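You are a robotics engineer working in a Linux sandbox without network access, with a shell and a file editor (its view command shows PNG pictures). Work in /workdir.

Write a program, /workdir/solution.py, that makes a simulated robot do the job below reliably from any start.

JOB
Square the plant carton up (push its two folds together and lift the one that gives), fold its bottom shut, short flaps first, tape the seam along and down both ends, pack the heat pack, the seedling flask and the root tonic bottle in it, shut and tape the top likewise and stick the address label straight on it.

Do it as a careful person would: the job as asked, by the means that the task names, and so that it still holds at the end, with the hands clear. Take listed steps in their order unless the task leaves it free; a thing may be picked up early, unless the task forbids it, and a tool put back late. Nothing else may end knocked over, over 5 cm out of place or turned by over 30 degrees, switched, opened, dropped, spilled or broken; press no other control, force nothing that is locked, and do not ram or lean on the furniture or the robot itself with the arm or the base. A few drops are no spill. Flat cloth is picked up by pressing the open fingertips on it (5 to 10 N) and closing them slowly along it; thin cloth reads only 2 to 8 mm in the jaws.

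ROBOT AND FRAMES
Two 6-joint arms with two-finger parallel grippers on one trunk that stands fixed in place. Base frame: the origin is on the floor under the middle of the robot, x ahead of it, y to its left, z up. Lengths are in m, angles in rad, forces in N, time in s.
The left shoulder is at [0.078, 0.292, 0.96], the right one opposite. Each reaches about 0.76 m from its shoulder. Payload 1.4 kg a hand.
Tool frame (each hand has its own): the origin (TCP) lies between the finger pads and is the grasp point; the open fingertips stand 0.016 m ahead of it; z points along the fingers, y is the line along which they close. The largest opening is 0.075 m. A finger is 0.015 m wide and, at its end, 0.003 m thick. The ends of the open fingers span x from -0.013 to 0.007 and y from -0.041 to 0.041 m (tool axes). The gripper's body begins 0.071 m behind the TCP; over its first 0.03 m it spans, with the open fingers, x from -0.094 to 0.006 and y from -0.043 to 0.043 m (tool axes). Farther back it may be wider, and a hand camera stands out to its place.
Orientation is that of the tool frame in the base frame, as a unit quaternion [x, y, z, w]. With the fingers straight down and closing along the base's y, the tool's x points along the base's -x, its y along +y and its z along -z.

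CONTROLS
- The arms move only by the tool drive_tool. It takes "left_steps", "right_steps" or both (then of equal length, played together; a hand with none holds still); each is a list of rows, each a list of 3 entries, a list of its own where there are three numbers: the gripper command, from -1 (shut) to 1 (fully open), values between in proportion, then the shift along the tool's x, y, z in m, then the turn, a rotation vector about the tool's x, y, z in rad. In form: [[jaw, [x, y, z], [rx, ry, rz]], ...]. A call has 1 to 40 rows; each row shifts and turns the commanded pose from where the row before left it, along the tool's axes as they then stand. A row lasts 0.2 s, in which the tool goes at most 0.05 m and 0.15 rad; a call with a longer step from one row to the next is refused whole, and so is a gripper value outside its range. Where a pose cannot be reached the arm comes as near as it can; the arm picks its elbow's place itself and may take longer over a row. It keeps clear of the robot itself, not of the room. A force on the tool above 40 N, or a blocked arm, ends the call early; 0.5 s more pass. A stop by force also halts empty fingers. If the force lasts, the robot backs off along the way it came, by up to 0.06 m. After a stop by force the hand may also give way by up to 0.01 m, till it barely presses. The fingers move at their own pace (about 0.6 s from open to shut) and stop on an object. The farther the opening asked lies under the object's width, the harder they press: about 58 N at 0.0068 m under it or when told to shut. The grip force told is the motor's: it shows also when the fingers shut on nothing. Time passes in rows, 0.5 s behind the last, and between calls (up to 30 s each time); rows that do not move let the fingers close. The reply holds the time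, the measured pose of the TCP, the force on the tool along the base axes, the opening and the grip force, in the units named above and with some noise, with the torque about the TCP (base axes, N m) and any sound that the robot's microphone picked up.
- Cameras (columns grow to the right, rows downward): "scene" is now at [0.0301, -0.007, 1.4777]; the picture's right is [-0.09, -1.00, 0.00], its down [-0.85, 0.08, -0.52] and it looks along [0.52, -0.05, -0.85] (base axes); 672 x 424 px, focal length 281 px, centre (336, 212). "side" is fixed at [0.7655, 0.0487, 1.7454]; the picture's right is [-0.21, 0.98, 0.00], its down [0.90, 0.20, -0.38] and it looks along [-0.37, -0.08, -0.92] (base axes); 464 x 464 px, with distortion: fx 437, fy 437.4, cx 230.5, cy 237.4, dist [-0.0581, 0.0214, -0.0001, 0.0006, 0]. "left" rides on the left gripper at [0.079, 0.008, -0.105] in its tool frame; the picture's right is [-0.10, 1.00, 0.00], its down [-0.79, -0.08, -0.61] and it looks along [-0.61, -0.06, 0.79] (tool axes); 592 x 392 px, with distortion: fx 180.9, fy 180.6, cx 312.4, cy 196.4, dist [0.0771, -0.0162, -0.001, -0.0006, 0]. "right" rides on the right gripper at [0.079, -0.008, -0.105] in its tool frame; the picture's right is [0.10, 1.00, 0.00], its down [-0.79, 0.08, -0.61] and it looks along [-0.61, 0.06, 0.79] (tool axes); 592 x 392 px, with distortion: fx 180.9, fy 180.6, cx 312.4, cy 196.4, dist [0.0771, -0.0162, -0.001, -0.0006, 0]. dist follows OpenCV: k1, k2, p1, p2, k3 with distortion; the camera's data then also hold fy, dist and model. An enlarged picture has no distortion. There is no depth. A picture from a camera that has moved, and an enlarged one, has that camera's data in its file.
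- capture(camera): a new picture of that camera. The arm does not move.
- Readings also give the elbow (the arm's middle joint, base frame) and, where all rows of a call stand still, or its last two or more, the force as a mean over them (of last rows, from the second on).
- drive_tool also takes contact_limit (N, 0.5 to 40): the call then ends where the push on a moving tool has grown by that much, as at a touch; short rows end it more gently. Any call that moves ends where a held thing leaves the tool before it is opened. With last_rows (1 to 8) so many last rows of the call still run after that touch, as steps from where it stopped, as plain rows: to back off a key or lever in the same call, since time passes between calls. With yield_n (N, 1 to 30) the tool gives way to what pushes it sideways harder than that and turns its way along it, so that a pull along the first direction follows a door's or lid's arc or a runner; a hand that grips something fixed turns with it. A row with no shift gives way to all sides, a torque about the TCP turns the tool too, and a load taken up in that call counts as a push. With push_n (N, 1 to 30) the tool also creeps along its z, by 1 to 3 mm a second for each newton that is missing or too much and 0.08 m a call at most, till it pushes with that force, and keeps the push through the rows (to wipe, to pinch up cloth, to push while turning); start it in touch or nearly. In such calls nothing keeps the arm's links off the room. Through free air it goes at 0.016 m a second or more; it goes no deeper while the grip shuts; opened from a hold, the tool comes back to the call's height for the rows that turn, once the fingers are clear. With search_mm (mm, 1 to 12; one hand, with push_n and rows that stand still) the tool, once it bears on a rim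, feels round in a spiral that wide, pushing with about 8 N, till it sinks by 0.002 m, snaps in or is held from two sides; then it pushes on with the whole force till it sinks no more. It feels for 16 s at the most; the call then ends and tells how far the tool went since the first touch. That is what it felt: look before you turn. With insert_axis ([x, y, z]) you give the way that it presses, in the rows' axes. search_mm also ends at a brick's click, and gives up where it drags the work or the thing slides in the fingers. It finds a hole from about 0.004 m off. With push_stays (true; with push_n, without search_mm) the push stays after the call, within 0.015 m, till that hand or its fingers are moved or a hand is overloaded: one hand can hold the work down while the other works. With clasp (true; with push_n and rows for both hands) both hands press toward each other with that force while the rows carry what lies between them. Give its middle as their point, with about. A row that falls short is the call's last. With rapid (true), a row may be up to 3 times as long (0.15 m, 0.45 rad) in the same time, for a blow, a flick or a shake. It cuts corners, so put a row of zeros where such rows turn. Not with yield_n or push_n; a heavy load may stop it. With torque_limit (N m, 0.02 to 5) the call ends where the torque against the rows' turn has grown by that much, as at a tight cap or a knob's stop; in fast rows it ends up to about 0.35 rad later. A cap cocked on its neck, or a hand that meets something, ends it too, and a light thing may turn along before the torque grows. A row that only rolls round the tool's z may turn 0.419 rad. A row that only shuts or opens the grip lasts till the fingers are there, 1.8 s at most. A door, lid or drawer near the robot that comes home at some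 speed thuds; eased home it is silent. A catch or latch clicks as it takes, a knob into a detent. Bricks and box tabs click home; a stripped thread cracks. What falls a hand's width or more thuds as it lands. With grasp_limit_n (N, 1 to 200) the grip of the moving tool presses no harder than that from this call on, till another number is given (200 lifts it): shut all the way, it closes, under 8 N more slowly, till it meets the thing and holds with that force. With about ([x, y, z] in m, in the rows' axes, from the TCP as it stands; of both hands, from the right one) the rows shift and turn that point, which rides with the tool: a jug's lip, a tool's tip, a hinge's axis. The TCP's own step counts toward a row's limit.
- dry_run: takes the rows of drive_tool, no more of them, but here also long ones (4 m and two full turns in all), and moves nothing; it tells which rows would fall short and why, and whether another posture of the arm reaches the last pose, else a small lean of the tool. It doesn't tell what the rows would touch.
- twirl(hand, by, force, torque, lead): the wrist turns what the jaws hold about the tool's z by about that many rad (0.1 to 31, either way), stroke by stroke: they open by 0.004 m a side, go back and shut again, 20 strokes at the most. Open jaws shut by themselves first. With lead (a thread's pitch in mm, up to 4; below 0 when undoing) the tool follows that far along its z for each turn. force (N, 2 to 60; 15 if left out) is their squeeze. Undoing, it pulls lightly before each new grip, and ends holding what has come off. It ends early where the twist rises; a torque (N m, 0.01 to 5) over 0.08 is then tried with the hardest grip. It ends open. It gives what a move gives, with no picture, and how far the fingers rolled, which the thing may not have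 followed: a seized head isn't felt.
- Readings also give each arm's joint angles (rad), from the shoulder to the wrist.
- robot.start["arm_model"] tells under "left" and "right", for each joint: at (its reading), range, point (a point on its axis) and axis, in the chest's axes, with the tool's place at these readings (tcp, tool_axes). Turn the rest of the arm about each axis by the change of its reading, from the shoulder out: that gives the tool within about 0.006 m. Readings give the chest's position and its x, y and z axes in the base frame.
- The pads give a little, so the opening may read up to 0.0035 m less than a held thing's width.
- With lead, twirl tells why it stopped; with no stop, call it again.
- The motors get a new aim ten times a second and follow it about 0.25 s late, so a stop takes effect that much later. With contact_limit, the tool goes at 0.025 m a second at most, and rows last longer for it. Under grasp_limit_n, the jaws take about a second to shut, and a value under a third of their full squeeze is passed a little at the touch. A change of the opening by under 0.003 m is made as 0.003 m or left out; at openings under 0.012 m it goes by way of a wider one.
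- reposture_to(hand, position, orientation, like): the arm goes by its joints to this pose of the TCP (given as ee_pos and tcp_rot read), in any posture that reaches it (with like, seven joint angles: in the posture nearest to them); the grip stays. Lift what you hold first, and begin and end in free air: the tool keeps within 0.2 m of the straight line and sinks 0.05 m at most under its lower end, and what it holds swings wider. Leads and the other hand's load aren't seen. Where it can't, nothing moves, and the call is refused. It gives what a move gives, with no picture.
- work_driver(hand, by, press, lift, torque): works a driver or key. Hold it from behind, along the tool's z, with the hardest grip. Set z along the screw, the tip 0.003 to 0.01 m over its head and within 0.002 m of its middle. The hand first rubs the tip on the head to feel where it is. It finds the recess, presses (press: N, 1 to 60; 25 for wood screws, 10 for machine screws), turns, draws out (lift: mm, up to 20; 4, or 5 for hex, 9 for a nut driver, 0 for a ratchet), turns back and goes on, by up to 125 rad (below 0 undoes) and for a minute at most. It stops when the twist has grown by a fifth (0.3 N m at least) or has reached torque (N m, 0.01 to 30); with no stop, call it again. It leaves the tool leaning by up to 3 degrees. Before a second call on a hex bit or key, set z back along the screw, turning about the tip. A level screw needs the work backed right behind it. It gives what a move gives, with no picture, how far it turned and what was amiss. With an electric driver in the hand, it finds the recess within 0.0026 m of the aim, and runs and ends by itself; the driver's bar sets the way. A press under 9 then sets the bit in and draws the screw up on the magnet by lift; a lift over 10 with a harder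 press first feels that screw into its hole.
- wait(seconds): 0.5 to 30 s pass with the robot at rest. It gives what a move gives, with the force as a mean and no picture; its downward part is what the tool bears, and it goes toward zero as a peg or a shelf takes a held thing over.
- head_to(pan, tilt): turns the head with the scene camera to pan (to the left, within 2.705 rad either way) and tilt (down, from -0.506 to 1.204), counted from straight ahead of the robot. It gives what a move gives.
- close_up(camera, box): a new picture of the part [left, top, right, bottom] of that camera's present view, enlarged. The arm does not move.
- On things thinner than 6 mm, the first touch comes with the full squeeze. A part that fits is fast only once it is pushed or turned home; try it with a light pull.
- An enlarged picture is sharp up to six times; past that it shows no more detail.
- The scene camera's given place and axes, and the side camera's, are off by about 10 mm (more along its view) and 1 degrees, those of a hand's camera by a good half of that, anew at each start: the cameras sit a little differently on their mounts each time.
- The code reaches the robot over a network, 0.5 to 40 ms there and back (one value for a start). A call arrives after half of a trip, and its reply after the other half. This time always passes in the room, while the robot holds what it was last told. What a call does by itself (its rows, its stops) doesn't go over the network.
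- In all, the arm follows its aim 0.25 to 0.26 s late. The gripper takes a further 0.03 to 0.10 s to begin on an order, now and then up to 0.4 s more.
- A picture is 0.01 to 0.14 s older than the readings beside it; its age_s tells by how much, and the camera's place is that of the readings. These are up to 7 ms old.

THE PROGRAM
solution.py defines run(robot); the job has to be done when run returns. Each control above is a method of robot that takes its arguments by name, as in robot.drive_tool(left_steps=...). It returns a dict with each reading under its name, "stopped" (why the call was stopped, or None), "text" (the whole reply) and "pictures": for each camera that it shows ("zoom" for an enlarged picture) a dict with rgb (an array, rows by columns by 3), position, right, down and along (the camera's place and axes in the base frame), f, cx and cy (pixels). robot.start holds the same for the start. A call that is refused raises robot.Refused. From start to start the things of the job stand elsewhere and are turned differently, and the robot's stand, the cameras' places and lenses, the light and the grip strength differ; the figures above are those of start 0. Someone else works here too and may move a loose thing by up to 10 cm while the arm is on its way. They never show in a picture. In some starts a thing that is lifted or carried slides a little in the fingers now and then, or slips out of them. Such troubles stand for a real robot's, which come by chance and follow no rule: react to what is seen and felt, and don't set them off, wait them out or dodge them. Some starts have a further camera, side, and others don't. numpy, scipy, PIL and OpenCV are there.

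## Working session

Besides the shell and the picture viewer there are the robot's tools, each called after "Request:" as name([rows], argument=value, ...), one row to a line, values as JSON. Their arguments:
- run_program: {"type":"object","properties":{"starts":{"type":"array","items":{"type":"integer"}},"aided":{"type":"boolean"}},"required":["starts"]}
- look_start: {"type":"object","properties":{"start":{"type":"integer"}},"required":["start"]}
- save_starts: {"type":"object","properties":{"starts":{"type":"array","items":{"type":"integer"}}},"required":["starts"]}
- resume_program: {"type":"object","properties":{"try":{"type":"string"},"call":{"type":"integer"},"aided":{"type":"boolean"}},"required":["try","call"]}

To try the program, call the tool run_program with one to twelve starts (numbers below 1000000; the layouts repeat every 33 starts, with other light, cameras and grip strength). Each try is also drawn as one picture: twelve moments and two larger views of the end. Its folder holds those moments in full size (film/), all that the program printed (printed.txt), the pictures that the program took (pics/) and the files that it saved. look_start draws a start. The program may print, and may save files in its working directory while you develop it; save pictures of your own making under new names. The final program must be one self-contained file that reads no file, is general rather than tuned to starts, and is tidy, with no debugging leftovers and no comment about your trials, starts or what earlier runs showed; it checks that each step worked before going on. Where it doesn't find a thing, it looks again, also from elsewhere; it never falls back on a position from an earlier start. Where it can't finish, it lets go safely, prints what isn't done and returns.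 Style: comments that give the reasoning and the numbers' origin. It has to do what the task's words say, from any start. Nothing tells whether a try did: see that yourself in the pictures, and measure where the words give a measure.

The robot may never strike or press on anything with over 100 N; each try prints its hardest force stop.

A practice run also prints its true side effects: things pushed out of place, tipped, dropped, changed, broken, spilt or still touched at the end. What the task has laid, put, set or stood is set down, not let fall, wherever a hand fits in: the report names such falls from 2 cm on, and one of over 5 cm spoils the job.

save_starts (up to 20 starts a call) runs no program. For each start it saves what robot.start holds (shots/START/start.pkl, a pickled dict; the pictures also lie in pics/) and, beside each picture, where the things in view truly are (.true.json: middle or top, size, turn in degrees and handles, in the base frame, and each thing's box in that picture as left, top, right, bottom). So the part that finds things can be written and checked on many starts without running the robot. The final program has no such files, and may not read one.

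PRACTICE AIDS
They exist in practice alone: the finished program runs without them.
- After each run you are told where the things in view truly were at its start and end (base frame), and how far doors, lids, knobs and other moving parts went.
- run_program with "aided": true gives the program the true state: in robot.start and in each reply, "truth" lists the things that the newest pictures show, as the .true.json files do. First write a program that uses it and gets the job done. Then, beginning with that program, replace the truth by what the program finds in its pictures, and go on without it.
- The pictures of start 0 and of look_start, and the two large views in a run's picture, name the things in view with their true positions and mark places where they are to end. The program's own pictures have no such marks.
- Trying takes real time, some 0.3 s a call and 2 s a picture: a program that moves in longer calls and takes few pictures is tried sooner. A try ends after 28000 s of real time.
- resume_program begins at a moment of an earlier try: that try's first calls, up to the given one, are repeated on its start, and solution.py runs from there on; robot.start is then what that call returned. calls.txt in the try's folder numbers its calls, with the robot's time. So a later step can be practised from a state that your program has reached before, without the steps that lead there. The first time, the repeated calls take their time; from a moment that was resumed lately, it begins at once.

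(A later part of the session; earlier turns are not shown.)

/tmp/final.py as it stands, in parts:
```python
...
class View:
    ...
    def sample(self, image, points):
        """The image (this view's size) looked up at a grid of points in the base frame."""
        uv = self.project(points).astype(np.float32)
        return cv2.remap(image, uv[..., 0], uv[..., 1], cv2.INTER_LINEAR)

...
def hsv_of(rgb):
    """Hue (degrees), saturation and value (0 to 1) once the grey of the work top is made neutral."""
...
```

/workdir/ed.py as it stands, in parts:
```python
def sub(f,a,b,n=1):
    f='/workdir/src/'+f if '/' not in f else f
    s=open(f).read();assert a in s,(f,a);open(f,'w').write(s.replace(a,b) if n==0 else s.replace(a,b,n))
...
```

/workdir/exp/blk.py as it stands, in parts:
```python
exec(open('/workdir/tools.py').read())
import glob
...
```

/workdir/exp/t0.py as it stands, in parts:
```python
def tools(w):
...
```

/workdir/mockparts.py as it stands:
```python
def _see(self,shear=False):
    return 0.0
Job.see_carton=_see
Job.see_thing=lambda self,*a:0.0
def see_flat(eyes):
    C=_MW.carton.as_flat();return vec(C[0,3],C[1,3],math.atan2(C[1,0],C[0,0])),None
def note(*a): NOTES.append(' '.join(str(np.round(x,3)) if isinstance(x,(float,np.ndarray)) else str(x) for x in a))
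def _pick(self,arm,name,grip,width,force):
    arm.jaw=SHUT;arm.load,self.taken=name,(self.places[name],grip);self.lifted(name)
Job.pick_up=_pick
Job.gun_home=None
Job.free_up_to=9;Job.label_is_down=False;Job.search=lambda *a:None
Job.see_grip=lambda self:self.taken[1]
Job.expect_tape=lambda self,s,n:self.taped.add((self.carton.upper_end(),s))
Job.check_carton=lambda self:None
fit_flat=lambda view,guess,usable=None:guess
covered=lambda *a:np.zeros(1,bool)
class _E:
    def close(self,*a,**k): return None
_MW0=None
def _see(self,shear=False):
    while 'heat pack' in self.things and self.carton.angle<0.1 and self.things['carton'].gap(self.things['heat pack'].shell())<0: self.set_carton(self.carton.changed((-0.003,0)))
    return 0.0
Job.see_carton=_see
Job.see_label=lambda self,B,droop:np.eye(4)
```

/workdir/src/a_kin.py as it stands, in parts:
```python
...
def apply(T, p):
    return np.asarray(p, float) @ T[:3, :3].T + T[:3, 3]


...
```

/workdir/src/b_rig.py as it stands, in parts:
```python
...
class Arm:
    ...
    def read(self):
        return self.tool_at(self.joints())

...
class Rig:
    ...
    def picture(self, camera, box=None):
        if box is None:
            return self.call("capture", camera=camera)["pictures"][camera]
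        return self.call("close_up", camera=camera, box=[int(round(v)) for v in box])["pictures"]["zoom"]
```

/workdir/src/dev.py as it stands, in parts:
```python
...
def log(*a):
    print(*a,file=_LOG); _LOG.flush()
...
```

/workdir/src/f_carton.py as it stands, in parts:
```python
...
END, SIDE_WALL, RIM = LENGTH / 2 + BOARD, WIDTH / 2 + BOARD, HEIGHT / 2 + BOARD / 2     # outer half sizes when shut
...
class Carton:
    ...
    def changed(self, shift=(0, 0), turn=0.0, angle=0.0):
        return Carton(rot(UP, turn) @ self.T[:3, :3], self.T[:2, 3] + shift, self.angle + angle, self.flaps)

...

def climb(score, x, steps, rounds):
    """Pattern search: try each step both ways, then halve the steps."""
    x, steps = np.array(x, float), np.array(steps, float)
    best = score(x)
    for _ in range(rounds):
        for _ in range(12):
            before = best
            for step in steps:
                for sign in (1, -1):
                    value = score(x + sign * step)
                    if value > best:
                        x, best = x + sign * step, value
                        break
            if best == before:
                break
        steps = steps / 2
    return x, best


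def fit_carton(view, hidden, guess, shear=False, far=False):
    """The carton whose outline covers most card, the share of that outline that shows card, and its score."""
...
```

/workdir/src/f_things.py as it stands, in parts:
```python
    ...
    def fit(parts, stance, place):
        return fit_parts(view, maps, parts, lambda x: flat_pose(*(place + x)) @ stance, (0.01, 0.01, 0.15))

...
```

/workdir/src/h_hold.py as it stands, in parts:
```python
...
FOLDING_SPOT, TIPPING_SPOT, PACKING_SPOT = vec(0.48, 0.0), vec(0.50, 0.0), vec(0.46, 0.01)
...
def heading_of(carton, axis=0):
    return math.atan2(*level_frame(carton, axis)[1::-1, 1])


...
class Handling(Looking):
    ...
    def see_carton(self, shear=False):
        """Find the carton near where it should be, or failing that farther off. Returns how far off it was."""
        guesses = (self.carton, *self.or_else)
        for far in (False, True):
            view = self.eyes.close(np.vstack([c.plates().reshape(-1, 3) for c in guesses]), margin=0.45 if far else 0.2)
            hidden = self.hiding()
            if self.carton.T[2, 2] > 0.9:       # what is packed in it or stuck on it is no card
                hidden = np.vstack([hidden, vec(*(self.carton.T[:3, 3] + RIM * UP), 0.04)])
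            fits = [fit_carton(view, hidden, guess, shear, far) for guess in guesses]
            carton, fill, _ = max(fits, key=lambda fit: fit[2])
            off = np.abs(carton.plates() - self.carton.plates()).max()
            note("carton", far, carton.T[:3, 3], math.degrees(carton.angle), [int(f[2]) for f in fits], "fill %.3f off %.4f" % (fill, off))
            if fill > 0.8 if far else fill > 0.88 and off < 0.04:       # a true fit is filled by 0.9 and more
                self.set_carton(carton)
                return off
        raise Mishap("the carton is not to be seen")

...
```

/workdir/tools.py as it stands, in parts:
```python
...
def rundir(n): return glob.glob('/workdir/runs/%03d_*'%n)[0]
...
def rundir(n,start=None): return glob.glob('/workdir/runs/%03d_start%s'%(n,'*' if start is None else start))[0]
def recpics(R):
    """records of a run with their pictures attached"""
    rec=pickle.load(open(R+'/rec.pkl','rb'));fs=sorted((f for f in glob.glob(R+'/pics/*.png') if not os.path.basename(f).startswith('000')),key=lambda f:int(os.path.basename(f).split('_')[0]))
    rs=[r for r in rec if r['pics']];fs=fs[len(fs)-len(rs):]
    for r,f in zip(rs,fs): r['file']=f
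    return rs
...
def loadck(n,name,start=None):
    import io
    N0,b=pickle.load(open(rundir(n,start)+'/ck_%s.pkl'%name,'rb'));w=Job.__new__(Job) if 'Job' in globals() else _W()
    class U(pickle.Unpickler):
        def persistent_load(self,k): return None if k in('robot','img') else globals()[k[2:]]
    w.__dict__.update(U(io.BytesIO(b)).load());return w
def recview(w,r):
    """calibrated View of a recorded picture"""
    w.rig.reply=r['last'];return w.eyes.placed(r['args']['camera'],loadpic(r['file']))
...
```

View /tmp/a.png

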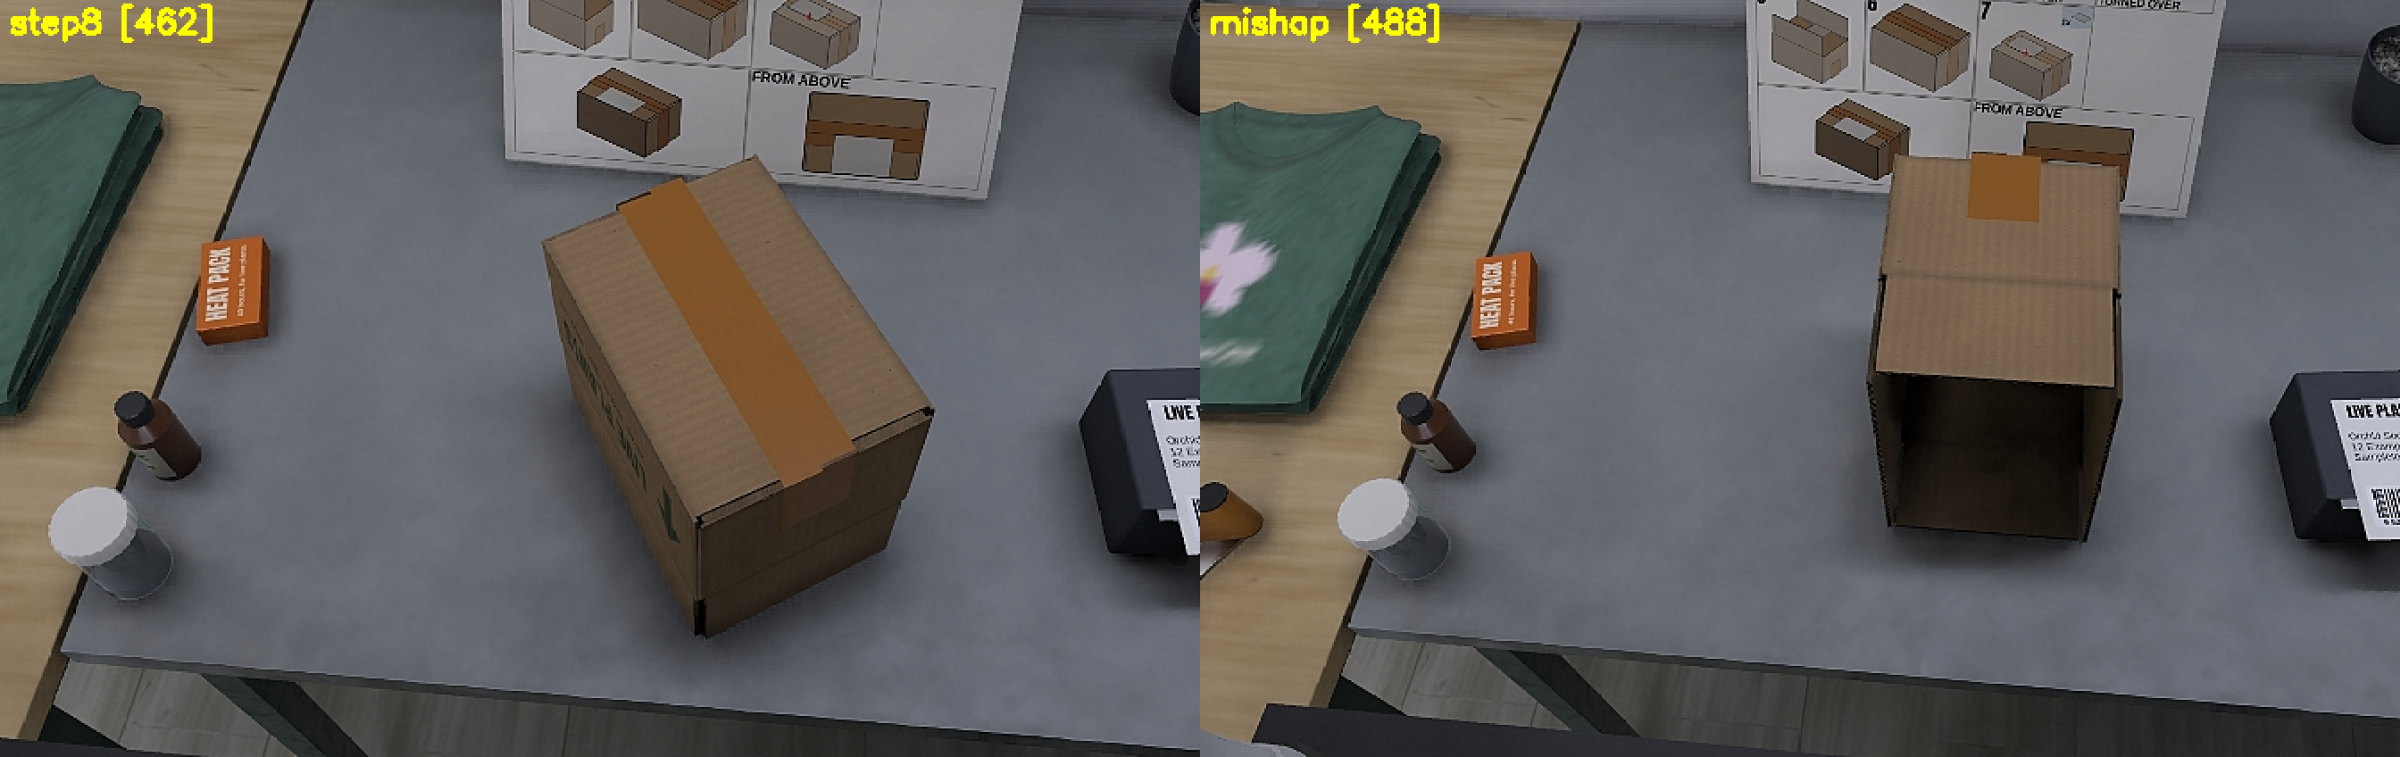

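```bash
cd /workdir && cat src/k_tape.py
```

```text
# --------------------------------------------------------------------- taping
# The gun's frame lies in its handle: x toward the roller, y toward the side of the roll, z along the roll's axis.
# It lays tape toward its -y, and the blade behind the roller bites when the handle is leant far back.

ROLLER, ROLLER_RADIUS = vec(0.236, -0.033, 0), 0.012
GUN_WEIGHT, GUN_MIDDLE = 4.0, vec(0.115, 0.015, 0)
HANDLE_WIDTH = 0.022
GUN_LIFT = 0.05                         # its sagging head then clears the table by 2 cm
FINGER_EDGE = vec(0.005, 0, TIP)        # where sloping fingers touch a level face
# The tape takes from about 4.5 N on and drags with 1 N. Card slides at a quarter of its load, between hand and
# top alike, so the hand that holds the carton presses with as much as it can without counting as blocked.
WALL_PUSH, TOP_PUSH, DRAG, HOLD_PUSH = 5.7, 8.0, 1.1, 15.0
TAB = 0.052                             # how far the roller goes down each end
SPRUNG = rad(54)                        # where long flaps rest that have been pressed shut
STRETCHES = ("near end", "top", "far end")
FIRST_LEAN, LAST_LEAN = rad(8), rad(-52)
# The wrist cannot roll far enough to hold the gun upright in the grip in which it can take it from its place,
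# so the gun is laid down crosswise and taken again with the hand turned round.
WORK_GRIP = pose((0.04, 0, -0.004), frame(-UP, -EY))
CARRYING_GRIPS = [pose(WORK_GRIP[:3, 3], rot(EY, -rad(lean)) @ frame(-UP, EY)) for lean in (0, 8, 16, 24, 32, 40)]
GUN_BALLS = np.array([(x, 0, 0, 0.017) for x in np.linspace(-0.045, 0.075, 6)] + [(*ROLL, 0.03)]
                     + [(*(ROLL + vec(0.044 * math.cos(a), 0.044 * math.sin(a), z)), 0.011)
                        for a in np.arange(14) * math.pi / 7 for z in (-0.018, 0.018)]
                     + [(x, y, z, 0.012) for x, y in (ROLLER[:2], (0.215, -0.018), (0.19, -0.02), (0.195, 0.005)) for z in (-0.016, 0.016)])
ROLL_FACE = [("green", disc(ROLL + 0.025 * UP, 0.037, 0.0), silhouette), ("tape", disc(ROLL + 0.025 * UP, 0.054, 0.0), silhouette)]


def seam_frame(carton):
    """At the middle of the shut upper face: x along the seam, away from the robot, z up."""
    s = unit(carton.T[:3, 0] * (1, 1, 0))
    s *= np.sign(s[0] + s[1])
    return pose(carton.T[:3, 3] + RIM * UP, np.column_stack([s, np.cross(UP, s), UP]))


def gun_pose(x, z, lean, y=0.0):
    """In the seam's frame: the gun with the roller's middle at (x, y, z) and the handle leant back by lean."""
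    R = rot(EY, -lean) @ np.column_stack([-UP, -EX, EY])
    return pose(vec(x, y, z) - R @ ROLLER, R)


def hold_pose(x, heading, slope, z=0.0):
    """In the seam's frame: the open right hand with a fingertip on each long flap."""
    return tip_pose(vec(x, 0, z), pointing(rad(heading), rad(slope), math.pi), FINGER_EDGE)


class Taping(Folding):
    """The left hand works the gun while the right hand holds the flaps down."""

    def take_gun(self, grip):
        arm = self.rig.left
        arm.jaw = OPEN
        T = self.reach_for("gun", arm, lambda: (lean_in(arm, shifted(self.places["gun"] @ grip, 0.08 * UP)), self.places["gun"] @ grip))
        arm.move(shifted(T, 0.035 * UP))
        self.close_in(arm, "gun", T)
        self.pick_up(arm, "gun", grip, HANDLE_WIDTH, 200)
        if self.gun_home is None:
            self.gun_home = self.taken[0]
        self.hold_gun(grip)
        arm.move(shifted(T, GUN_LIFT * UP))

    def hold_gun(self, grip):
        arm = self.rig.left
        self.taken, self.held["left"] = (self.taken[0], grip), placed_balls(inv(grip), GUN_BALLS)
        arm.weight, arm.weight_at, arm.push_at = GUN_WEIGHT, apply(inv(grip), GUN_MIDDLE), apply(inv(grip), ROLLER)

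    def raise_gun(self):
        arm = self.rig.left
        arm.move(lean_in(arm, shifted(arm.aim, max(0.0, TABLE + 0.145 - arm.aim[2, 3]) * UP)))

    def see_grip(self):
        """The work grip as it really is: the gun can slide and tilt between the pads, and its roll shows how far."""
        T, view = self.rig.left.read(), self.eyes.look("left")
        maps = colour_maps(view, plan_grid(0.3, 0.6, -0.2, 0.2, TABLE, 0.01))

        def gun(x):
            return T @ inv(pose(WORK_GRIP[:3, 3] + (x[0], 0, x[1]), rot(EY, x[2]) @ WORK_GRIP[:3, :3]))

        G, share = max((fit_parts(view, maps, ROLL_FACE, lambda x: gun(x + (slide, 0, tilt)), (0.01, 0.003, 0.1))
                        for slide in (0, -0.008, -0.016, 0.008) for tilt in (0, -0.08, -0.16, 0.08)), key=lambda fit: fit[1])
        note("grip", (inv(G) @ T)[:3, 3] - WORK_GRIP[:3, 3], "roller", apply(WORK_GRIP @ inv(T) @ G, ROLLER) - ROLLER, "share %.2f" % share)
        if DEBUG: DEBUG("grip")
        if share < 0.1:
            raise Mishap("the gun sits badly in the hand")
        return inv(G) @ T

    def lay_gun(self, G, grip):
        """The heavy gun is carried no higher than it has to be."""
        arm, T = self.rig.left, shifted(G @ grip, GUN_LIFT * UP)
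        ways = [through(arm.aim, [shifted(blend(arm.aim, T, 0.5), (*d, 0)), T]) for d in
                ((0, 0), (-0.05, 0), (0, 0.05), (-0.08, -0.03), (-0.1, -0.08))] if arm.aim[2, 3] < T[2, 3] + 0.02 else []
        need = min(0.01, *(self.gap(arm, P, ("table",)) - 0.003 for P in (arm.aim, T)))
        way = next((way for way in ways if min(self.gap(arm, P, ("table",)) for P in way) > need), None)
        note("low way", way is not None)
        if way:
            self.rig.play({arm: way})
        else:
            self.raise_gun()
            self.travel(arm, lean_in(arm, shifted(G @ grip, 0.12 * UP)))
        arm.move(T, shifted(G @ grip, 0.02 * UP))
        arm.settle(0.002)
        arm.move(G @ grip, step=0.005)
        arm.load, arm.weight = None, 0.0
        arm.move(arm.aim)
        arm.grip(OPEN)
        self.held["left"] = np.zeros((0, 4))
        arm.move(shifted(G @ grip, 0.035 * UP), lean_in(arm, shifted(G @ grip, 0.08 * UP)))
        self.put("gun", G)

    def carry_gun(self, G):
        """Lay the gun at G, with the fingers as upright as the reach allows."""
        arm = self.rig.left
        grip = max(CARRYING_GRIPS, key=lambda grip: min(0.12, *(arm.margin(shifted(P @ grip, 0.04 * UP)) for P in (G, self.places["gun"]))))
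        self.take_gun(grip)
        self.lay_gun(G, grip)

    def crosswise(self):
        """A place for the gun on the free front of the bench, square to the arm and far to the left."""
        arm, others, best = self.rig.left, [t for name, t in self.things.items() if name != "gun"], (-1.0, None)
        for x in self.table_edge + vec(-0.02, 0.005, 0.03, 0.055, 0.08):
            for y in self.bench_edge + np.arange(0.04, 0.22, 0.02):
                R = rot(UP, math.atan2(y + 0.09 - BASE_Y, x - 0.09 - BASE_X) - rad(95))
                G = pose(vec(x, y, TABLE) - R @ ROLL, R) @ STANCE["gun"]
                room = min(clearance(placed_balls(G, GUN_BALLS), others),
                           *(self.gap(arm, shifted(G @ grip, z * UP), ("arm", "gun", "table"), MAX_OPENING)
                             for grip in (WORK_GRIP, CARRYING_GRIPS[0]) for z in (0, 0.04)))
                best = max(best, (min(room, 0.015) + 0.03 * (y - x), G), key=lambda b: b[0])
        return best[1]

    def roller(self):
        """Where the roller's middle is in the seam's frame."""
        arm = self.rig.left
        return apply(inv(self.seam) @ arm.read(), arm.push_at)

    def steer(self, x, z, lean, along, up, step=0.005):
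        """Take the roller to (x, z) with this push, and keep it over the seam. Returns where it got to."""
        self.rig.left.move(self.seam @ gun_pose(x, z, lean, self.across) @ self.taken[1], step=step, turn=0.07,
                           push=self.seam[:3, :3] @ vec(along, 0, up))
        self.sounds += self.rig.reply.get("heard") or ""
        at = self.roller()
        self.across = np.clip(self.across - 0.6 * at[1], -0.015, 0.015)
        note("steer", vec(x, z, lean, along, up), at, self.rig.reply.get("heard"))
        return at

    def expect_roller(self, is_on_track):
        if not is_on_track or abs(self.roller()[1]) > 0.018:
            raise Mishap("the roller has left the seam")

    def expect_tape(self, stretch, rips):
        """The tape rips off its roll audibly for every 2 cm that are laid."""
        note("rips", stretch, self.sounds.count("rip"))
        if self.sounds.count("rip") >= rips:
            self.taped.add((self.carton.upper_end(), stretch))
        self.sounds = ""
        if (self.carton.upper_end(), stretch) not in self.taped:
            raise Mishap("the tape did not take on the " + stretch)

    def shut_long_flaps(self):
        """Catch both sprung flaps from above. Near their free edges they take less force to hold down."""
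        arm, S = self.rig.right, self.seam

        def at(z):      # steep fingers keep the camera, which hangs under the hand, off the flaps
            return lean_in(arm, S @ hold_pose(0.05, 10, 58, z), apply(S, (0.05, 0, z)))

        arm.jaw, arm.push_at = OPEN, FINGER_EDGE
        self.travel(arm, at(0.09))
        self.check_carton()
        arm.move(at(0.065))
        arm.settle()
        arm.move(at(0.042), step=0.006)
        for z, opening, force in ((0.03, 0.075, 7), (0.015, 0.075, 10), (0.006, 0.05, 12), (0.002, 0.045, 12.5)):
            arm.jaw = jaw_for(opening)
            arm.move(at(z), step=0.005, push=-force * UP)
        self.set_carton(with_flaps(self.carton, LONG_FLAPS, math.pi / 2))
        self.rig.call("wait", seconds=SET_TIME)
        note("shut", apply(inv(S) @ arm.read(), FINGER_EDGE))
        if not -0.009 < apply(inv(S) @ arm.read(), FINGER_EDGE)[2] < 0.015:
            raise Mishap("the long flaps do not shut")

    def hold_aside(self):
        """Swing the holding arm aside to make room for the gun."""
        arm = self.rig.right
        arm.jaw = OPEN
        arm.move(self.seam @ hold_pose(0.05, 66, 24), turn=0.06, push=-11 * UP)
        arm.move(arm.aim, push=-HOLD_PUSH * UP)
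        note("held", apply(inv(self.seam) @ arm.read(), FINGER_EDGE))

    def lift_hold(self, height=0.05):
        arm = self.rig.right
        arm.move(arm.aim, push=-4 * UP)
        arm.move(*(lean_in(arm, shifted(arm.aim, s * height * UP)) for s in (0.5, 1)), step=0.01)

    def tape_first_end(self):
        """Up the near wall and round its edge. The soft arm would spring past the edge, so the push is eased there."""
        r, lean = ROLLER_RADIUS, FIRST_LEAN
        self.across = 0.0
        near = self.seam @ gun_pose(-END - r - 0.02, -TAB, lean)
        self.travel(self.rig.left, near @ self.taken[1])
        self.hold_gun(self.see_grip())
        self.rig.left.move(near @ self.taken[1])
        self.rig.left.settle(0.0015, 3)
        self.steer(-END - r, -TAB, lean, 0, 0)
        wall = self.steer(-END - r, -TAB, lean, 2, 0)[0]
        self.steer(wall, -TAB, lean, 4, 0)
        self.steer(wall, -TAB, lean, WALL_PUSH, DRAG / 2)
        high = 0.0      # under the push the soft arm rides up the wall
        for z in (-0.036, -0.021, -0.008):
            at = self.steer(wall, z - high, lean, WALL_PUSH, DRAG)
            self.expect_roller(at[0] < wall + 0.022)
            high += at[2] - z
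        z = -0.004 - high / 2
        wall = self.steer(wall, z, lean, 2, DRAG)[0]
        while self.steer(wall, z := z + 0.004, lean, 2, DRAG)[0] < wall + 0.008:
            self.expect_roller(z < 0.035)
        x = edge = wall + r - 0.004        # the grip gives
        while self.steer(x := max(x + 0.004, edge + 0.014), z, lean, DRAG / 2, DRAG)[0] < edge + 0.01:
            self.expect_roller(x < edge + 0.035)
        for force in (1.5, 4, TOP_PUSH):
            self.expect_roller(self.steer(x, r, lean, DRAG / 2, -force)[2] > 0)
        self.steer(edge + 0.045, r, lean, DRAG / 2, -TOP_PUSH)
        self.expect_tape("near end", 2)
        self.see_grip()
        return edge

    def tape_top(self, edge):
        r = ROLLER_RADIUS
        self.lift_hold()
        self.park(self.rig.right)
        for s in np.arange(1, 6) / 5:
            lean = FIRST_LEAN + s * (LAST_LEAN - FIRST_LEAN)
            self.expect_roller(self.steer(edge + 0.04 + s * (2 * END - 0.07), r, lean, DRAG / 2, -TOP_PUSH, 0.008)[2] > -0.004)
        self.expect_tape("top", 4)
        self.see_grip()
        arm, T = self.rig.right, self.seam @ hold_pose(-0.04, 20, 45)
        self.travel(arm, shifted(T, 0.03 * UP))
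        arm.settle(0.002)
        arm.move(T, step=0.008, push=-3 * UP)
        arm.move(T, push=-9 * UP)
        arm.move(T, push=-HOLD_PUSH * UP)

    def tape_last_end(self, edge):
        r, lean, x = ROLLER_RADIUS, LAST_LEAN, edge - 0.014
        self.steer(x, r, lean, DRAG / 2, -TOP_PUSH)
        top = self.steer(x, r, lean, DRAG / 2, -2.5)[2]
        while self.steer(x := x + 0.004, top, lean, DRAG / 2, -2.5)[2] > top - 0.009:
            self.expect_roller(x < edge + 0.04)
        z, x = -0.012, max(x - 0.004, edge + r)
        while (at := self.steer(x, z, lean, -1, -DRAG / 2))[2] > -0.01:
            self.expect_roller((z := z - 0.004) > -0.032)
        sag = max(0.0, z - at[2] - 0.004)
        wall = self.steer(x, z + sag, lean, -3, -DRAG / 2)[0]
        for z in (z, -0.035, -TAB):
            self.expect_roller(self.steer(wall, z + sag, lean, -WALL_PUSH, -DRAG / 2)[0] > wall - 0.015)
        self.steer(wall, -TAB, lean, 0, 0)
        self.steer(wall + 0.02, -TAB + 0.01, rad(-42), 0, 0)
        self.steer(wall + 0.025, 0.06, rad(-25), 0, 0, 0.012)
        self.expect_tape("far end", 1)

    def break_off(self):
        """The gun leaves first, while the other hand still holds the carton against the tape's pull.

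        That hand then rises above the flaps, which may spring up after it.
        """
        left, right = self.rig.arms
        near = [arm for arm in self.rig.arms if self.things["carton"].gap(self.balls(arm, arm.read())) < 0.03]
        if "rip" in self.sounds:
            self.taped.add((self.carton.upper_end(), "begun"))
        if (self.carton.upper_end(), "top") not in self.taped and self.carton.flaps[self.carton.upper_end()][FRONT] > SPRUNG:
            self.set_carton(with_flaps(self.carton, LONG_FLAPS, SPRUNG))
        left.restart()
        try:
            if left in near:
                out = self.seam[:3, :3] @ vec(0.015 * np.sign(self.roller()[0]), 0, 0.01)
                left.move(shifted(left.aim, out), lean_in(left, shifted(left.aim, out + self.seam[:3, :3] @ vec(0, 0.05, 0.11))), step=0.012)
        finally:
            if right in near:
                self.lift_hold(0.1)

    def is_untaped(self):
        return all(end != self.carton.upper_end() for end, _ in self.taped)

    def tape_seam(self):
        self.seam, self.sounds = seam_frame(self.carton), ""
        try:
            self.shut_long_flaps()
            self.hold_aside()
            edge = self.tape_first_end()
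            self.tape_top(edge)
            self.tape_last_end(edge + 2 * END)
        except Mishap:
            self.break_off()
            raise
        self.lift_hold()
        self.park(self.rig.right)
```

```bash
cd /workdir && cat src/j_fold.py; sed -n 1,75p src/c_see.py
```

```text
# ---------------------------------------------------------- folding the flaps


def creasing_pose(hand, carton, lean, inward, up):
    """Fingers down astride a short wall, their middle this far inward and up from its rim; the hand leans back by lean."""
    s = SIDE[hand]
    return level_frame(carton) @ tip_pose(vec(-0.015, s * (END - BOARD / 2 - inward), HEIGHT / 2 - BOARD + up),
                                          rot(EY, -lean) @ rot(EX, -s * rad(8)) @ frame(-UP, EY))


class Folding(Squaring):
    """The flaps are worked so that the forces cancel, for the light carton slides or tips under a newton."""

    def right_carton(self, xy, heading):
        """From standing on an end wall: tip it over by the uppermost flap and let it down on its bottom.

        The flap bends along, which spares the wrist a third of the turn.
        """
        self.bring_carton(TIPPING_SPOT, math.pi / 2, 0.05, rad(25))
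        carton, flap = self.carton, uppermost_flap(self.carton)
        axis, states = level_frame(carton, 1)[:3, 1], []
        for s in np.linspace(0, 1, 17):
            R = rot(UP, s * s * wrap(heading + math.pi / 2 - heading_of(carton, 1))) @ rot(axis, s * math.pi / 2)
            states.append(Carton(R @ carton.T[:3, :3], carton.T[:2, 3] + s * (np.asarray(xy) - carton.T[:2, 3]), carton.angle, carton.flaps))
            states[-1].flaps[TOP][flap] = rad(24) * s
        _, arm, way = self.plan_pinch(flap, TOP, states, 0.02)
        upright = with_flaps(states[-1], [flap], rad(5))
        self.pinch_flap(arm, way[0], flap, TOP)
        self.set_carton(carton, upright, with_flaps(upright, [flap], rad(30)))      # if the flap slips out, it stays bent
        self.rig.play({arm: way[1:9]})
        if DEBUG: DEBUG("half")
        self.rig.play({arm: through(arm.aim, way[9:], 0.015)})
        if DEBUG: DEBUG("down")
        if not arm.is_squeezing():
            raise Mishap("the flap has slipped from the jaws")
        self.leave_flap(arm, upright, flap)

    def open_short_flaps(self):
        """A short flap that leans in is in the way of packing. Bent back by as much, it comes to rest about upright."""
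        for flap in SHORT_FLAPS:
            if (now := self.carton.flaps[TOP][flap]) > rad(15):
                states = [with_flaps(self.carton, [flap], angle) for angle in np.linspace(now, rad(-16), 9)]
                _, arm, way = self.plan_pinch(flap, TOP, states, 0.02)
                self.pinch_flap(arm, way[0], flap, TOP)
                arm.move(*way[1:], push=-3 * UP)
                self.rig.call("wait", seconds=SET_TIME)
                arm.move(*way[-2:4:-1])
                self.leave_flap(arm, states[5], flap)
                self.look_round()

    def crease_long_flap(self, flap, places, goal=None):
        """Pinch the flap and roll it about its crease, pressing down so that the carton does not roll along.

        That is done at the first of these places that leaves the wrist room; then the carton is slid on to its goal.
        """
        best, now = (-1.0,), self.carton.flaps[self.carton.upper_end()][flap]
        angles = [*np.linspace(now, rad(73), 13)[1:], *np.radians((65, 57, 49, 42))]        # it springs back by two fifths
        for place in places:
            states = [self.carton] + slid(self.carton, *place, 8)
            states += [with_flaps(states[-1], [flap], angle) for angle in angles]
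            states += slid(states[-1], *(goal or place), 8)
            best = max(best, (*self.plan_pinch(flap, self.carton.upper_end(), states, 0.015), states), key=lambda b: b[0])
            note("crease", place, best[0])
            if best[0] > 0.013:
                break
        _, arm, way, states = best
        self.pinch_flap(arm, way[0], flap, self.carton.upper_end())
        arm.move(*way[1:9], step=0.012, turn=0.06)
        arm.move(arm.aim, push=-3 * UP)
        self.rig.play({arm: way[9:21]}, {arm: arm.push})
        note("rolled", apart(arm.read(), arm.aim))
        if apart(arm.read(), arm.aim)[0] > 0.018:
            back = 9 + np.argmin(np.abs(np.array(angles[:12]) - rad(25)))
            arm.move(*way[19:back - 1:-1])
            self.leave_flap(arm, states[back], flap, 0.03)
            raise Mishap("the hand was held up as it folded the flap")
        self.rig.call("wait", seconds=SET_TIME)
        if DEBUG: DEBUG("bent")
        arm.move(*way[21:25])
        arm.move(*way[25:], step=0.012, turn=0.06)
        arm.settle(0.002, 2)
        if DEBUG: DEBUG("back")
        self.leave_flap(arm, states[-1], flap, 0.02)

    def crease_far_flap(self):
        here, flap = self.carton.T[:2, 3], max(LONG_FLAPS, key=lambda flap: flap_frame(self.carton, flap, self.carton.upper_end())[0, 3])
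        self.crease_long_flap(flap, [(here + d, rad(a)) for d in (vec(0, 0), vec(-0.02, 0)) for a in (90, 100, 80)])

    def crease_near_flap(self):
        flap = min(LONG_FLAPS, key=lambda flap: self.carton.flaps[self.carton.upper_end()][flap])
        self.crease_long_flap(flap, [(self.spot(vec(x, 0.01)), rad(a)) for x in (0.46, 0.48, 0.50) for a in (60, 52, 68)],
                              (self.taping_spot(), TAPING_HEADING))

    def bring_carton(self, xy, heading, distance, angle):
        """Slide it, unless it stands within this distance and angle of the place."""
        xy = self.spot(xy)
        for _ in range(3):
            turn = wrap(2 * (heading_of(self.carton, level_axis(self.carton)) - heading)) / 2
            if np.linalg.norm(self.carton.T[:2, 3] - xy) < distance and abs(turn) < angle:
                return
            self.slide_carton(xy, heading)
            self.look_round()

    def fold_short_flaps(self):
        """Fold both short flaps in, and pinch each against its wall so that it stays down."""
        self.bring_carton(FOLDING_SPOT, math.pi / 2, 0.025, rad(10))
        arms, wide, narrow = self.rig.arms, 0.05, 0.018
        way = ((-0.045, 0.04), (wide / 2 - 0.006, 0.04), (wide / 2 - 0.006, -0.035), (narrow / 2 - 0.006, -0.035))
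        leans = {arm: next((lean for lean in np.radians((17, 22, 27)) if
                            min(arm.margin(creasing_pose(arm.hand, self.carton, lean, *p)) for p in way) > 0.08), rad(32)) for arm in arms}

        def go(step, gap, force=0.0, pace=0.01):
            for arm in arms:
                arm.jaw = jaw_for(gap)
            self.rig.move_both(*(creasing_pose(arm.hand, self.carton, leans[arm], *way[step]) for arm in arms), step=pace,
                               pushes=[-force * UP] * 2)

        for arm in arms:
            arm.jaw, arm.push_at = jaw_for(wide), TIP_MIDDLE
            self.travel(arm, creasing_pose(arm.hand, self.carton, leans[arm], *way[0]))
            arm.settle(0.002)
        self.check_carton()
        go(1, wide)
        go(2, wide, 2)
        go(3, narrow, 1, 0.006)
        self.rig.call("wait", seconds=SET_TIME)
        if DEBUG: DEBUG("pinched")
        go(2, wide)
        go(1, wide, pace=0.02)
        self.set_carton(with_flaps(self.carton, SHORT_FLAPS, math.pi / 2))

# ------------------------------------------------------------------- cameras

TABLE = 0.74            # height of the work top in the base frame


class View:
    """A picture with its camera: T holds the picture's right, down and along as columns."""

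    def __init__(self, picture, T=None):
        self.rgb = picture["rgb"]
        if T is None:
            u, _, vt = np.linalg.svd(np.column_stack([picture["right"], picture["down"], picture["along"]]))
            T = pose(picture["position"], u @ vt)
        self.T = T
        self.f = vec(picture["f"], picture.get("fy", picture["f"]))
        self.c = vec(picture["cx"], picture["cy"]) - 0.5
        self.dist = np.array(picture["dist"], float) if picture.get("dist") is not None else None
        self.size = vec(self.rgb.shape[1], self.rgb.shape[0])

    def project(self, points, T=None):
        p = apply(inv(self.T if T is None else T), points)
        n = p[..., :2] / np.maximum(p[..., 2:], 1e-3)
        if self.dist is not None:
            k1, k2, p1, p2, _ = self.dist
            x, y = n[..., 0], n[..., 1]
            r2 = np.minimum(x * x + y * y, 4.0)
            k = 1 + k1 * r2 + k2 * r2 * r2
            n = np.stack([x * k + 2 * p1 * x * y + p2 * (r2 + 2 * x * x),
                          y * k + p1 * (r2 + 2 * y * y) + 2 * p2 * x * y], -1)
        return n * self.f + self.c

    def sample(self, image, points):
        """The image (this view's size) looked up at a grid of points in the base frame."""
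        uv = self.project(points).astype(np.float32)
        return cv2.remap(image, uv[..., 0], uv[..., 1], cv2.INTER_LINEAR)

    def box_round(self, points, margin=0.1):
        uv = self.project(points)
        low, high = uv.min(0), uv.max(0)
        pad = margin * (high - low).max()
        return [*np.maximum(low - pad, 0), *np.minimum(high + pad, self.size)]


def blur(image, sigma):
    return cv2.GaussianBlur(image, (0, 0), sigma)


def hsv_of(rgb):
    """Hue (degrees), saturation and value (0 to 1) once the grey of the work top is made neutral."""
    f = blur(rgb.astype(np.float32), 0.8) / 255
    top, low = f.max(2), f.min(2)
    grey = f[(top - low < 0.25 * top) & (top > 0.3) & (top < 0.9)]
    if len(grey) > 500:
        tint = np.median(grey, 0)
        f = f * (tint.mean() / tint).astype(np.float32)
    return cv2.split(cv2.cvtColor(f, cv2.COLOR_RGB2HSV))


def warmth(rgb):
    """Red less blue: high on lit card, low on the work top, the print, shadows and the robot."""
    f = rgb.astype(np.float32)
    return f[..., 0] - f[..., 2]


def along_edges(edges, spacing=0.008):
    """Sample points, tangents and inward directions of edges given as (from, to, inward)."""
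    points, tangents, inward = [], [], []
    for a, b, inside in edges:
        a, b = np.asarray(a, float), np.asarray(b, float)
        n = max(2, int(np.linalg.norm(b - a) / spacing))
        points += [a + (b - a) * (i + 0.5) / n for i in range(n)]
        tangents += [unit(b - a)] * n
        inward += [np.asarray(inside, float)] * n
    return np.array(points), np.array(tangents), np.array(inward)
```

```bash
cd /workdir && cat > /tmp/e.py <<'EOF'
exec(open('/workdir/ed.py').read())
sub('f_carton','''def climb(score''','''def tape_share(view, carton):
    """How much of the bottom's seam shows tape, which is of a deeper colour than the card on both sides of it."""
    points = np.array([[(x, y, -RIM) for x in np.linspace(-0.08, 0.08, 17)] for y in (0, -0.045, 0.045)])
    seam, *sides = view.sample(hsv_of(view.rgb)[1], apply(carton.T, points))
    return np.mean(seam > np.max(sides, 0) + 0.04)


def climb(score''')
sub('h_hold','''            carton, fill, _ = max(fits, key=lambda fit: fit[2])
''','''            if self.taped:      # on end it has much the same outline as bottom up
                fits = [(c, fill, score * (0.8 + 0.4 * tape_share(view, c) if c.T[2, 2] < -0.9 else 1)) for c, fill, score in fits]
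            carton, fill, _ = max(fits, key=lambda fit: fit[2])
''')
EOF
cat ed.py | head -30; python3 /tmp/e.py
cat > /tmp/t.py <<'EOF'
exec(open('/workdir/tools.py').read())
for st in (200,202,212,218,220,226,227,230):
    w=loadck(128,'8',st);R=rundir(128,st);N0=pickle.load(open(R+'/ck_8.pkl','rb'))[0]
    rs=[r for r in recpics(R) if r['name']=='close_up' and r['args']['camera']=='scene']
    before=[r for r in rs if r['n']<N0][-6:] if 'n' in rs[0] else None
    if before is None: print(rs[0].keys());break
    out=[]
    c=w.carton
    sq=[int(l.split(']')[0][1:]) for l in open(R+'/log.txt') if '] squeeze' in l]
    sq=[s for s in sq if s>N0][0]
    cs=[int(l.split(']')[0][1:]) for l in open(R+'/log.txt') if '] carton False' in l]
    a=[x for x in cs if x<=N0][-1];b=[x for x in cs if x>sq][0]
    ra=[r for r in rs if r['n']<=a][-1];rb=[r for r in rs if r['n']<=b][-1]
    v=recview(w,ra);t1=tape_share(v,c)
    v=recview(w,rb);un=c.changed(TIPPING_SPOT-c.T[:2,3],math.pi/2-heading_of(c,1));f=fit_carton(v,np.zeros((0,4)),un)
    print(st,t1,tape_share(v,f[0]))
EOF
python3 /tmp/t.py
```

```text
def sub(f,a,b,n=1):
    f='/workdir/src/'+f if '/' not in f else f
    s=open(f).read();assert a in s,(f,a);open(f,'w').write(s.replace(a,b) if n==0 else s.replace(a,b,n))
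def between(f,a,b,new):
    f='/workdir/src/'+f if '/' not in f else f
    s=open(f).read();i=s.index(a);j=s.index(b,i) if b else len(s);open(f,'w').write(s[:i]+new+s[j:])

def anysub(a,b):
    import glob
    fs=[f for f in glob.glob('src/*.py') if a in open(f).read()];assert len(fs)==1,(a,fs);sub(fs[0],a,b)Traceback (most recent call last):
  File "/tmp/e.py", line 2, in <module>
    sub('f_carton','''def climb(score''','''def tape_share(view, carton):
    ~~~^^^^^^^^^^^^^^^^^^^^^^^^^^^^^^^^^^^^^^^^^^^^^^^^^^^^^^^^^^^^^^^^^^
        """How much of the bottom's seam shows tape, which is of a deeper colour than the card on both sides of it."""
        ^^^^^^^^^^^^^^^^^^^^^^^^^^^^^^^^^^^^^^^^^^^^^^^^^^^^^^^^^^^^^^^^^^^^^^^^^^^^^^^^^^^^^^^^^^^^^^^^^^^^^^^^^^^^^^
    ...<4 lines>...
    
    
    def climb(score''')
    ^^^^^^^^^^^^^^^^^^^
  File "<string>", line 3, in sub
FileNotFoundError: [Errno 2] No such file or directory: '/workdir/src/f_carton'
Traceback (most recent call last):
  File "/tmp/t.py", line 14, in <module>
    v=recview(w,ra);t1=tape_share(v,c)
                       ^^^^^^^^^^
NameError: name 'tape_share' is not defined
```

```bash
cd /workdir && sed -i "s/sub('f_carton'/sub('f_carton.py'/; s/sub('h_hold'/sub('h_hold.py'/" /tmp/e.py && python3 /tmp/e.py && python3 /tmp/t.py; ./dg 128 207 170; ./dg 128 216 170
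```

```text
200 1.0 0.23529411764705882
202 1.0 0.23529411764705882
212 1.0 0.23529411764705882
218 1.0 0.23529411764705882
220 1.0 0.23529411764705882
226 1.0 0.23529411764705882
227 1.0 0.23529411764705882
230 1.0 0.23529411764705882
start207: 
   S6 [368] MISHAP the right arm cannot reach where it has to go++++++

start216:  | [82] MISHAP the fingers have met something on their way to the gun
   S2 [291] MISHAP the fingertips did not get into the carton+++ | [519] MISHAP the carton has been moved
   S7  !! call 799 drive_tool row 24 (left hand): the arm was blocked; the c | [802] MISHAP row 24 (left hand): the arm was blocked; the commanded po |  !! call 811 drive
```

```bash
cd /workdir && W=200 ./lv 128 207 | awk -F'[][]' '$2>=340 && $2<=385' | cut -c1-200; grep -n "pinch . " runs/128_start207/log.txt | tail -8; W=220 ./lv 128 216 | awk -F'[][]' '$2>=770' | cut -c1-220; tail -22 runs/128_start216/log.txt | cut -c1-160
```

```text
[343] carton False [0.4875 0.0187 0.871 ] 76.81841761165245 [61039] fill 0.955 off 0.0164
[348] crease (array([0.4875, 0.0187]), 1.5707963267948966) 0.0021125736748380994
[348] crease (array([0.4875, 0.0187]), 1.7453292519943295) 0.0021125736748380994
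[348] crease (array([0.4875, 0.0187]), 1.3962634015954636) 0.0021125736748380994
[348] crease (array([0.4675, 0.0187]), 1.5707963267948966) 0.0021125736748380994
[348] crease (array([0.4675, 0.0187]), 1.7453292519943295) 0.0021125736748380994
[348] crease (array([0.4675, 0.0187]), 1.3962634015954636) 0.0021125736748380994
[350] carton False [0.4881 0.0194 0.871 ] 76.81841761165245 [52077] fill 0.954 off 0.0006
[351] at flap [ 0.0002  0.     -0.0003]
[352] pinch 0.07 0.0032 12.3
[355] rolled (np.float64(0.0034406713769508184), np.float64(0.016561534765886704))
[363] carton False [ 0.485  -0.0038  0.871 ] 76.81841761165245 [60323] fill 0.946 off 0.0283
[368] crease (array([0.46, 0.03]), 1.0471975511965976) -0.0014986437217184472
[368] crease (array([0.46, 0.03]), 0.9075712110370514) -0.001368315403585123
[368] crease (array([0.46, 0.03]), 1.1868238913561442) -0.001368315403585123
[368] crease (array([0.48, 0.03]), 1.0471975511965976) -0.0010883570906398037
[368] crease (array([0.48, 0.03]), 0.9075712110370514) -0.0007843696978998742
[368] crease (array([0.48, 0.03]), 1.1868238913561442) -0.0007843696978998742
[368] crease (array([0.5  , 0.025]), 1.0471975511965976) -0.0007843696978998742
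[368] crease (array([0.5  , 0.025]), 0.9075712110370514) -0.0007843696978998742
[368] crease (array([0.5  , 0.025]), 1.1868238913561442) -0.0007843696978998742
[368] MISHAP the right arm cannot reach where it has to go
[370] carton False [ 0.485  -0.0038  0.871 ] 76.81841761165245 [63817] fill 0.947 off 0.0000
[374] crease (array([0.46, 0.03]), 1.0471975511965976) -0.0015968336065016785
[374] crease (array([0.46, 0.03]), 0.9075712110370514) -0.0014661695272365537
[374] crease (array([0.46, 0.03]), 1.1868238913561442) -0.0014661695272365537
[374] crease (array([0.48, 0.03]), 1.0471975511965976) -0.001186546975423035
[374] crease (array([0.48, 0.03]), 0.9075712110370514) -0.0008822238215513189
[374] crease (array([0.48, 0.03]), 1.1868238913561442) -0.0008822238215513189
[374] crease (array([0.5  , 0.025]), 1.0471975511965976) -0.0008822238215513189
[374] crease (array([0.5  , 0.025]), 0.9075712110370514) -0.0008822238215513189
[374] crease (array([0.5  , 0.025]), 1.1868238913561442) -0.0008822238215513189
[374] MISHAP the right arm cannot reach where it has to go
[376] carton False [ 0.485  -0.0038  0.871 ] 76.81841761165245 [63737] fill 0.947 off 0.0000
[380] crease (array([0.46, 0.03]), 1.0471975511965976) -0.0015981879225880806
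[380] crease (array([0.46, 0.03]), 0.9075712110370514) -0.0014673079401092736
[380] crease (array([0.46, 0.03]), 1.1868238913561442) -0.0014673079401092736
[380] crease (array([0.48, 0.03]), 1.0471975511965976) -0.0011879012915094371
[380] crease (array([0.48, 0.03]), 0.9075712110370514) -0.0008833622344240248
[380] crease (array([0.48, 0.03]), 1.1868238913561442) -0.0008833622344240248
[380] crease (array([0.5  , 0.025]), 1.0471975511965976) -0.0008833622344240248
[380] crease (array([0.5  , 0.025]), 0.9075712110370514) -0.0008833622344240248
[380] crease (array([0.5  , 0.025]), 1.1868238913561442) -0.0008833622344240248
[380] MISHAP the right arm cannot reach where it has to go
[382] carton False [ 0.485  -0.0038  0.871 ] 76.81841761165245 [63823] fill 0.947 off 0.0000
457:[404] pinch 0 left 5 -0.17499874515509745
458:[404] pinch 0 right 54 0.0023698982408912185
460:[404] pinch 0 left 5 -0.17729345155441487
461:[404] pinch 0 right 54 0.0023698982408912636
463:[404] pinch 0 left 7 -0.17229465535593347
464:[404] pinch 0 right 54 0.00236989824089066
466:[404] pinch 0 left 5 -0.17499874515509745
467:[404] pinch 0 right 54 0.0023698982408911708
[778] last look gun 0.651685393258427 0.006543751606056859
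[779] close in [-0.0006 -0.0006  0.0001]
[780] pick gun 0.0218 0.022
[784] carton False [0.4351 0.0351 0.871 ] 89.63661067714797 [32488] fill 0.988 off 0.0012
[795] shut [ 0.0499  0.0038 -0.003 ]
[797] held [ 0.045   0.0019 -0.0042]
[802] MISHAP stopped in row 24 (left hand): the arm was blocked; the commanded pose is now the measured one
[810] low way False
[811] MISHAP stopped in row 1 (left hand): the arm was blocked; the commanded pose is now the measured one
[814] MISHAP stopped in row 1 (left hand): the arm was blocked; the commanded pose is now the measured one
[818] low way False
[827] MISHAP stopped in row 1 (left hand): the force on the tool passed its limit at 40 N (the readings are from after the stop); the commanded pose is now the mea
[835] carton False [0.4351 0.0376 0.871 ] 89.63661067714797 [35277] fill 0.956 off 0.0046
    try: w.do(*steps[w.next][1:]);w.next+=1
[838] see heat pack scene [0.5519 0.4308] 18.438067358838058 share 0.92 moved 0.0000
[839] see bottle scene [0.4336 0.4328] 10.09447422867552 share 0.91 moved 0.0000
   T  [0.393, 0.105, 0.871] -143.0 90 {}
   I heat pack [0.558, 0.438, 0.751] y17 t0; flask [0.339, 0.44, 0.779] y-180 t0; bottle [0.44, 0.44, 0.781] y12 t0; label [0.424, -0.217, 0.815] y-93 t0; gun [
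Traceback (most recent call last):
  File "solution.py", line 3109, in run
    try: main(w)
         ~~~~^^^
  File "solution.py", line 3150, in main
    try: w.do(*steps[w.next][1:]);w.next+=1
         ~~~~^^^^^^^^^^^^^^^^^^^^
  File "solution.py", line 2944, in do
    step()
    ~~~~^^
  File "solution.py", line 2989, in tape
    if not self.gun_is_ready():
           ~~~~~~~~~~~~~~~~~^^
  File "solution.py", line 2966, in gun_is_ready
    G = self.places["gun"]
        ~~~~~~~~~~~^^^^^^^
KeyError: 'gun'
```

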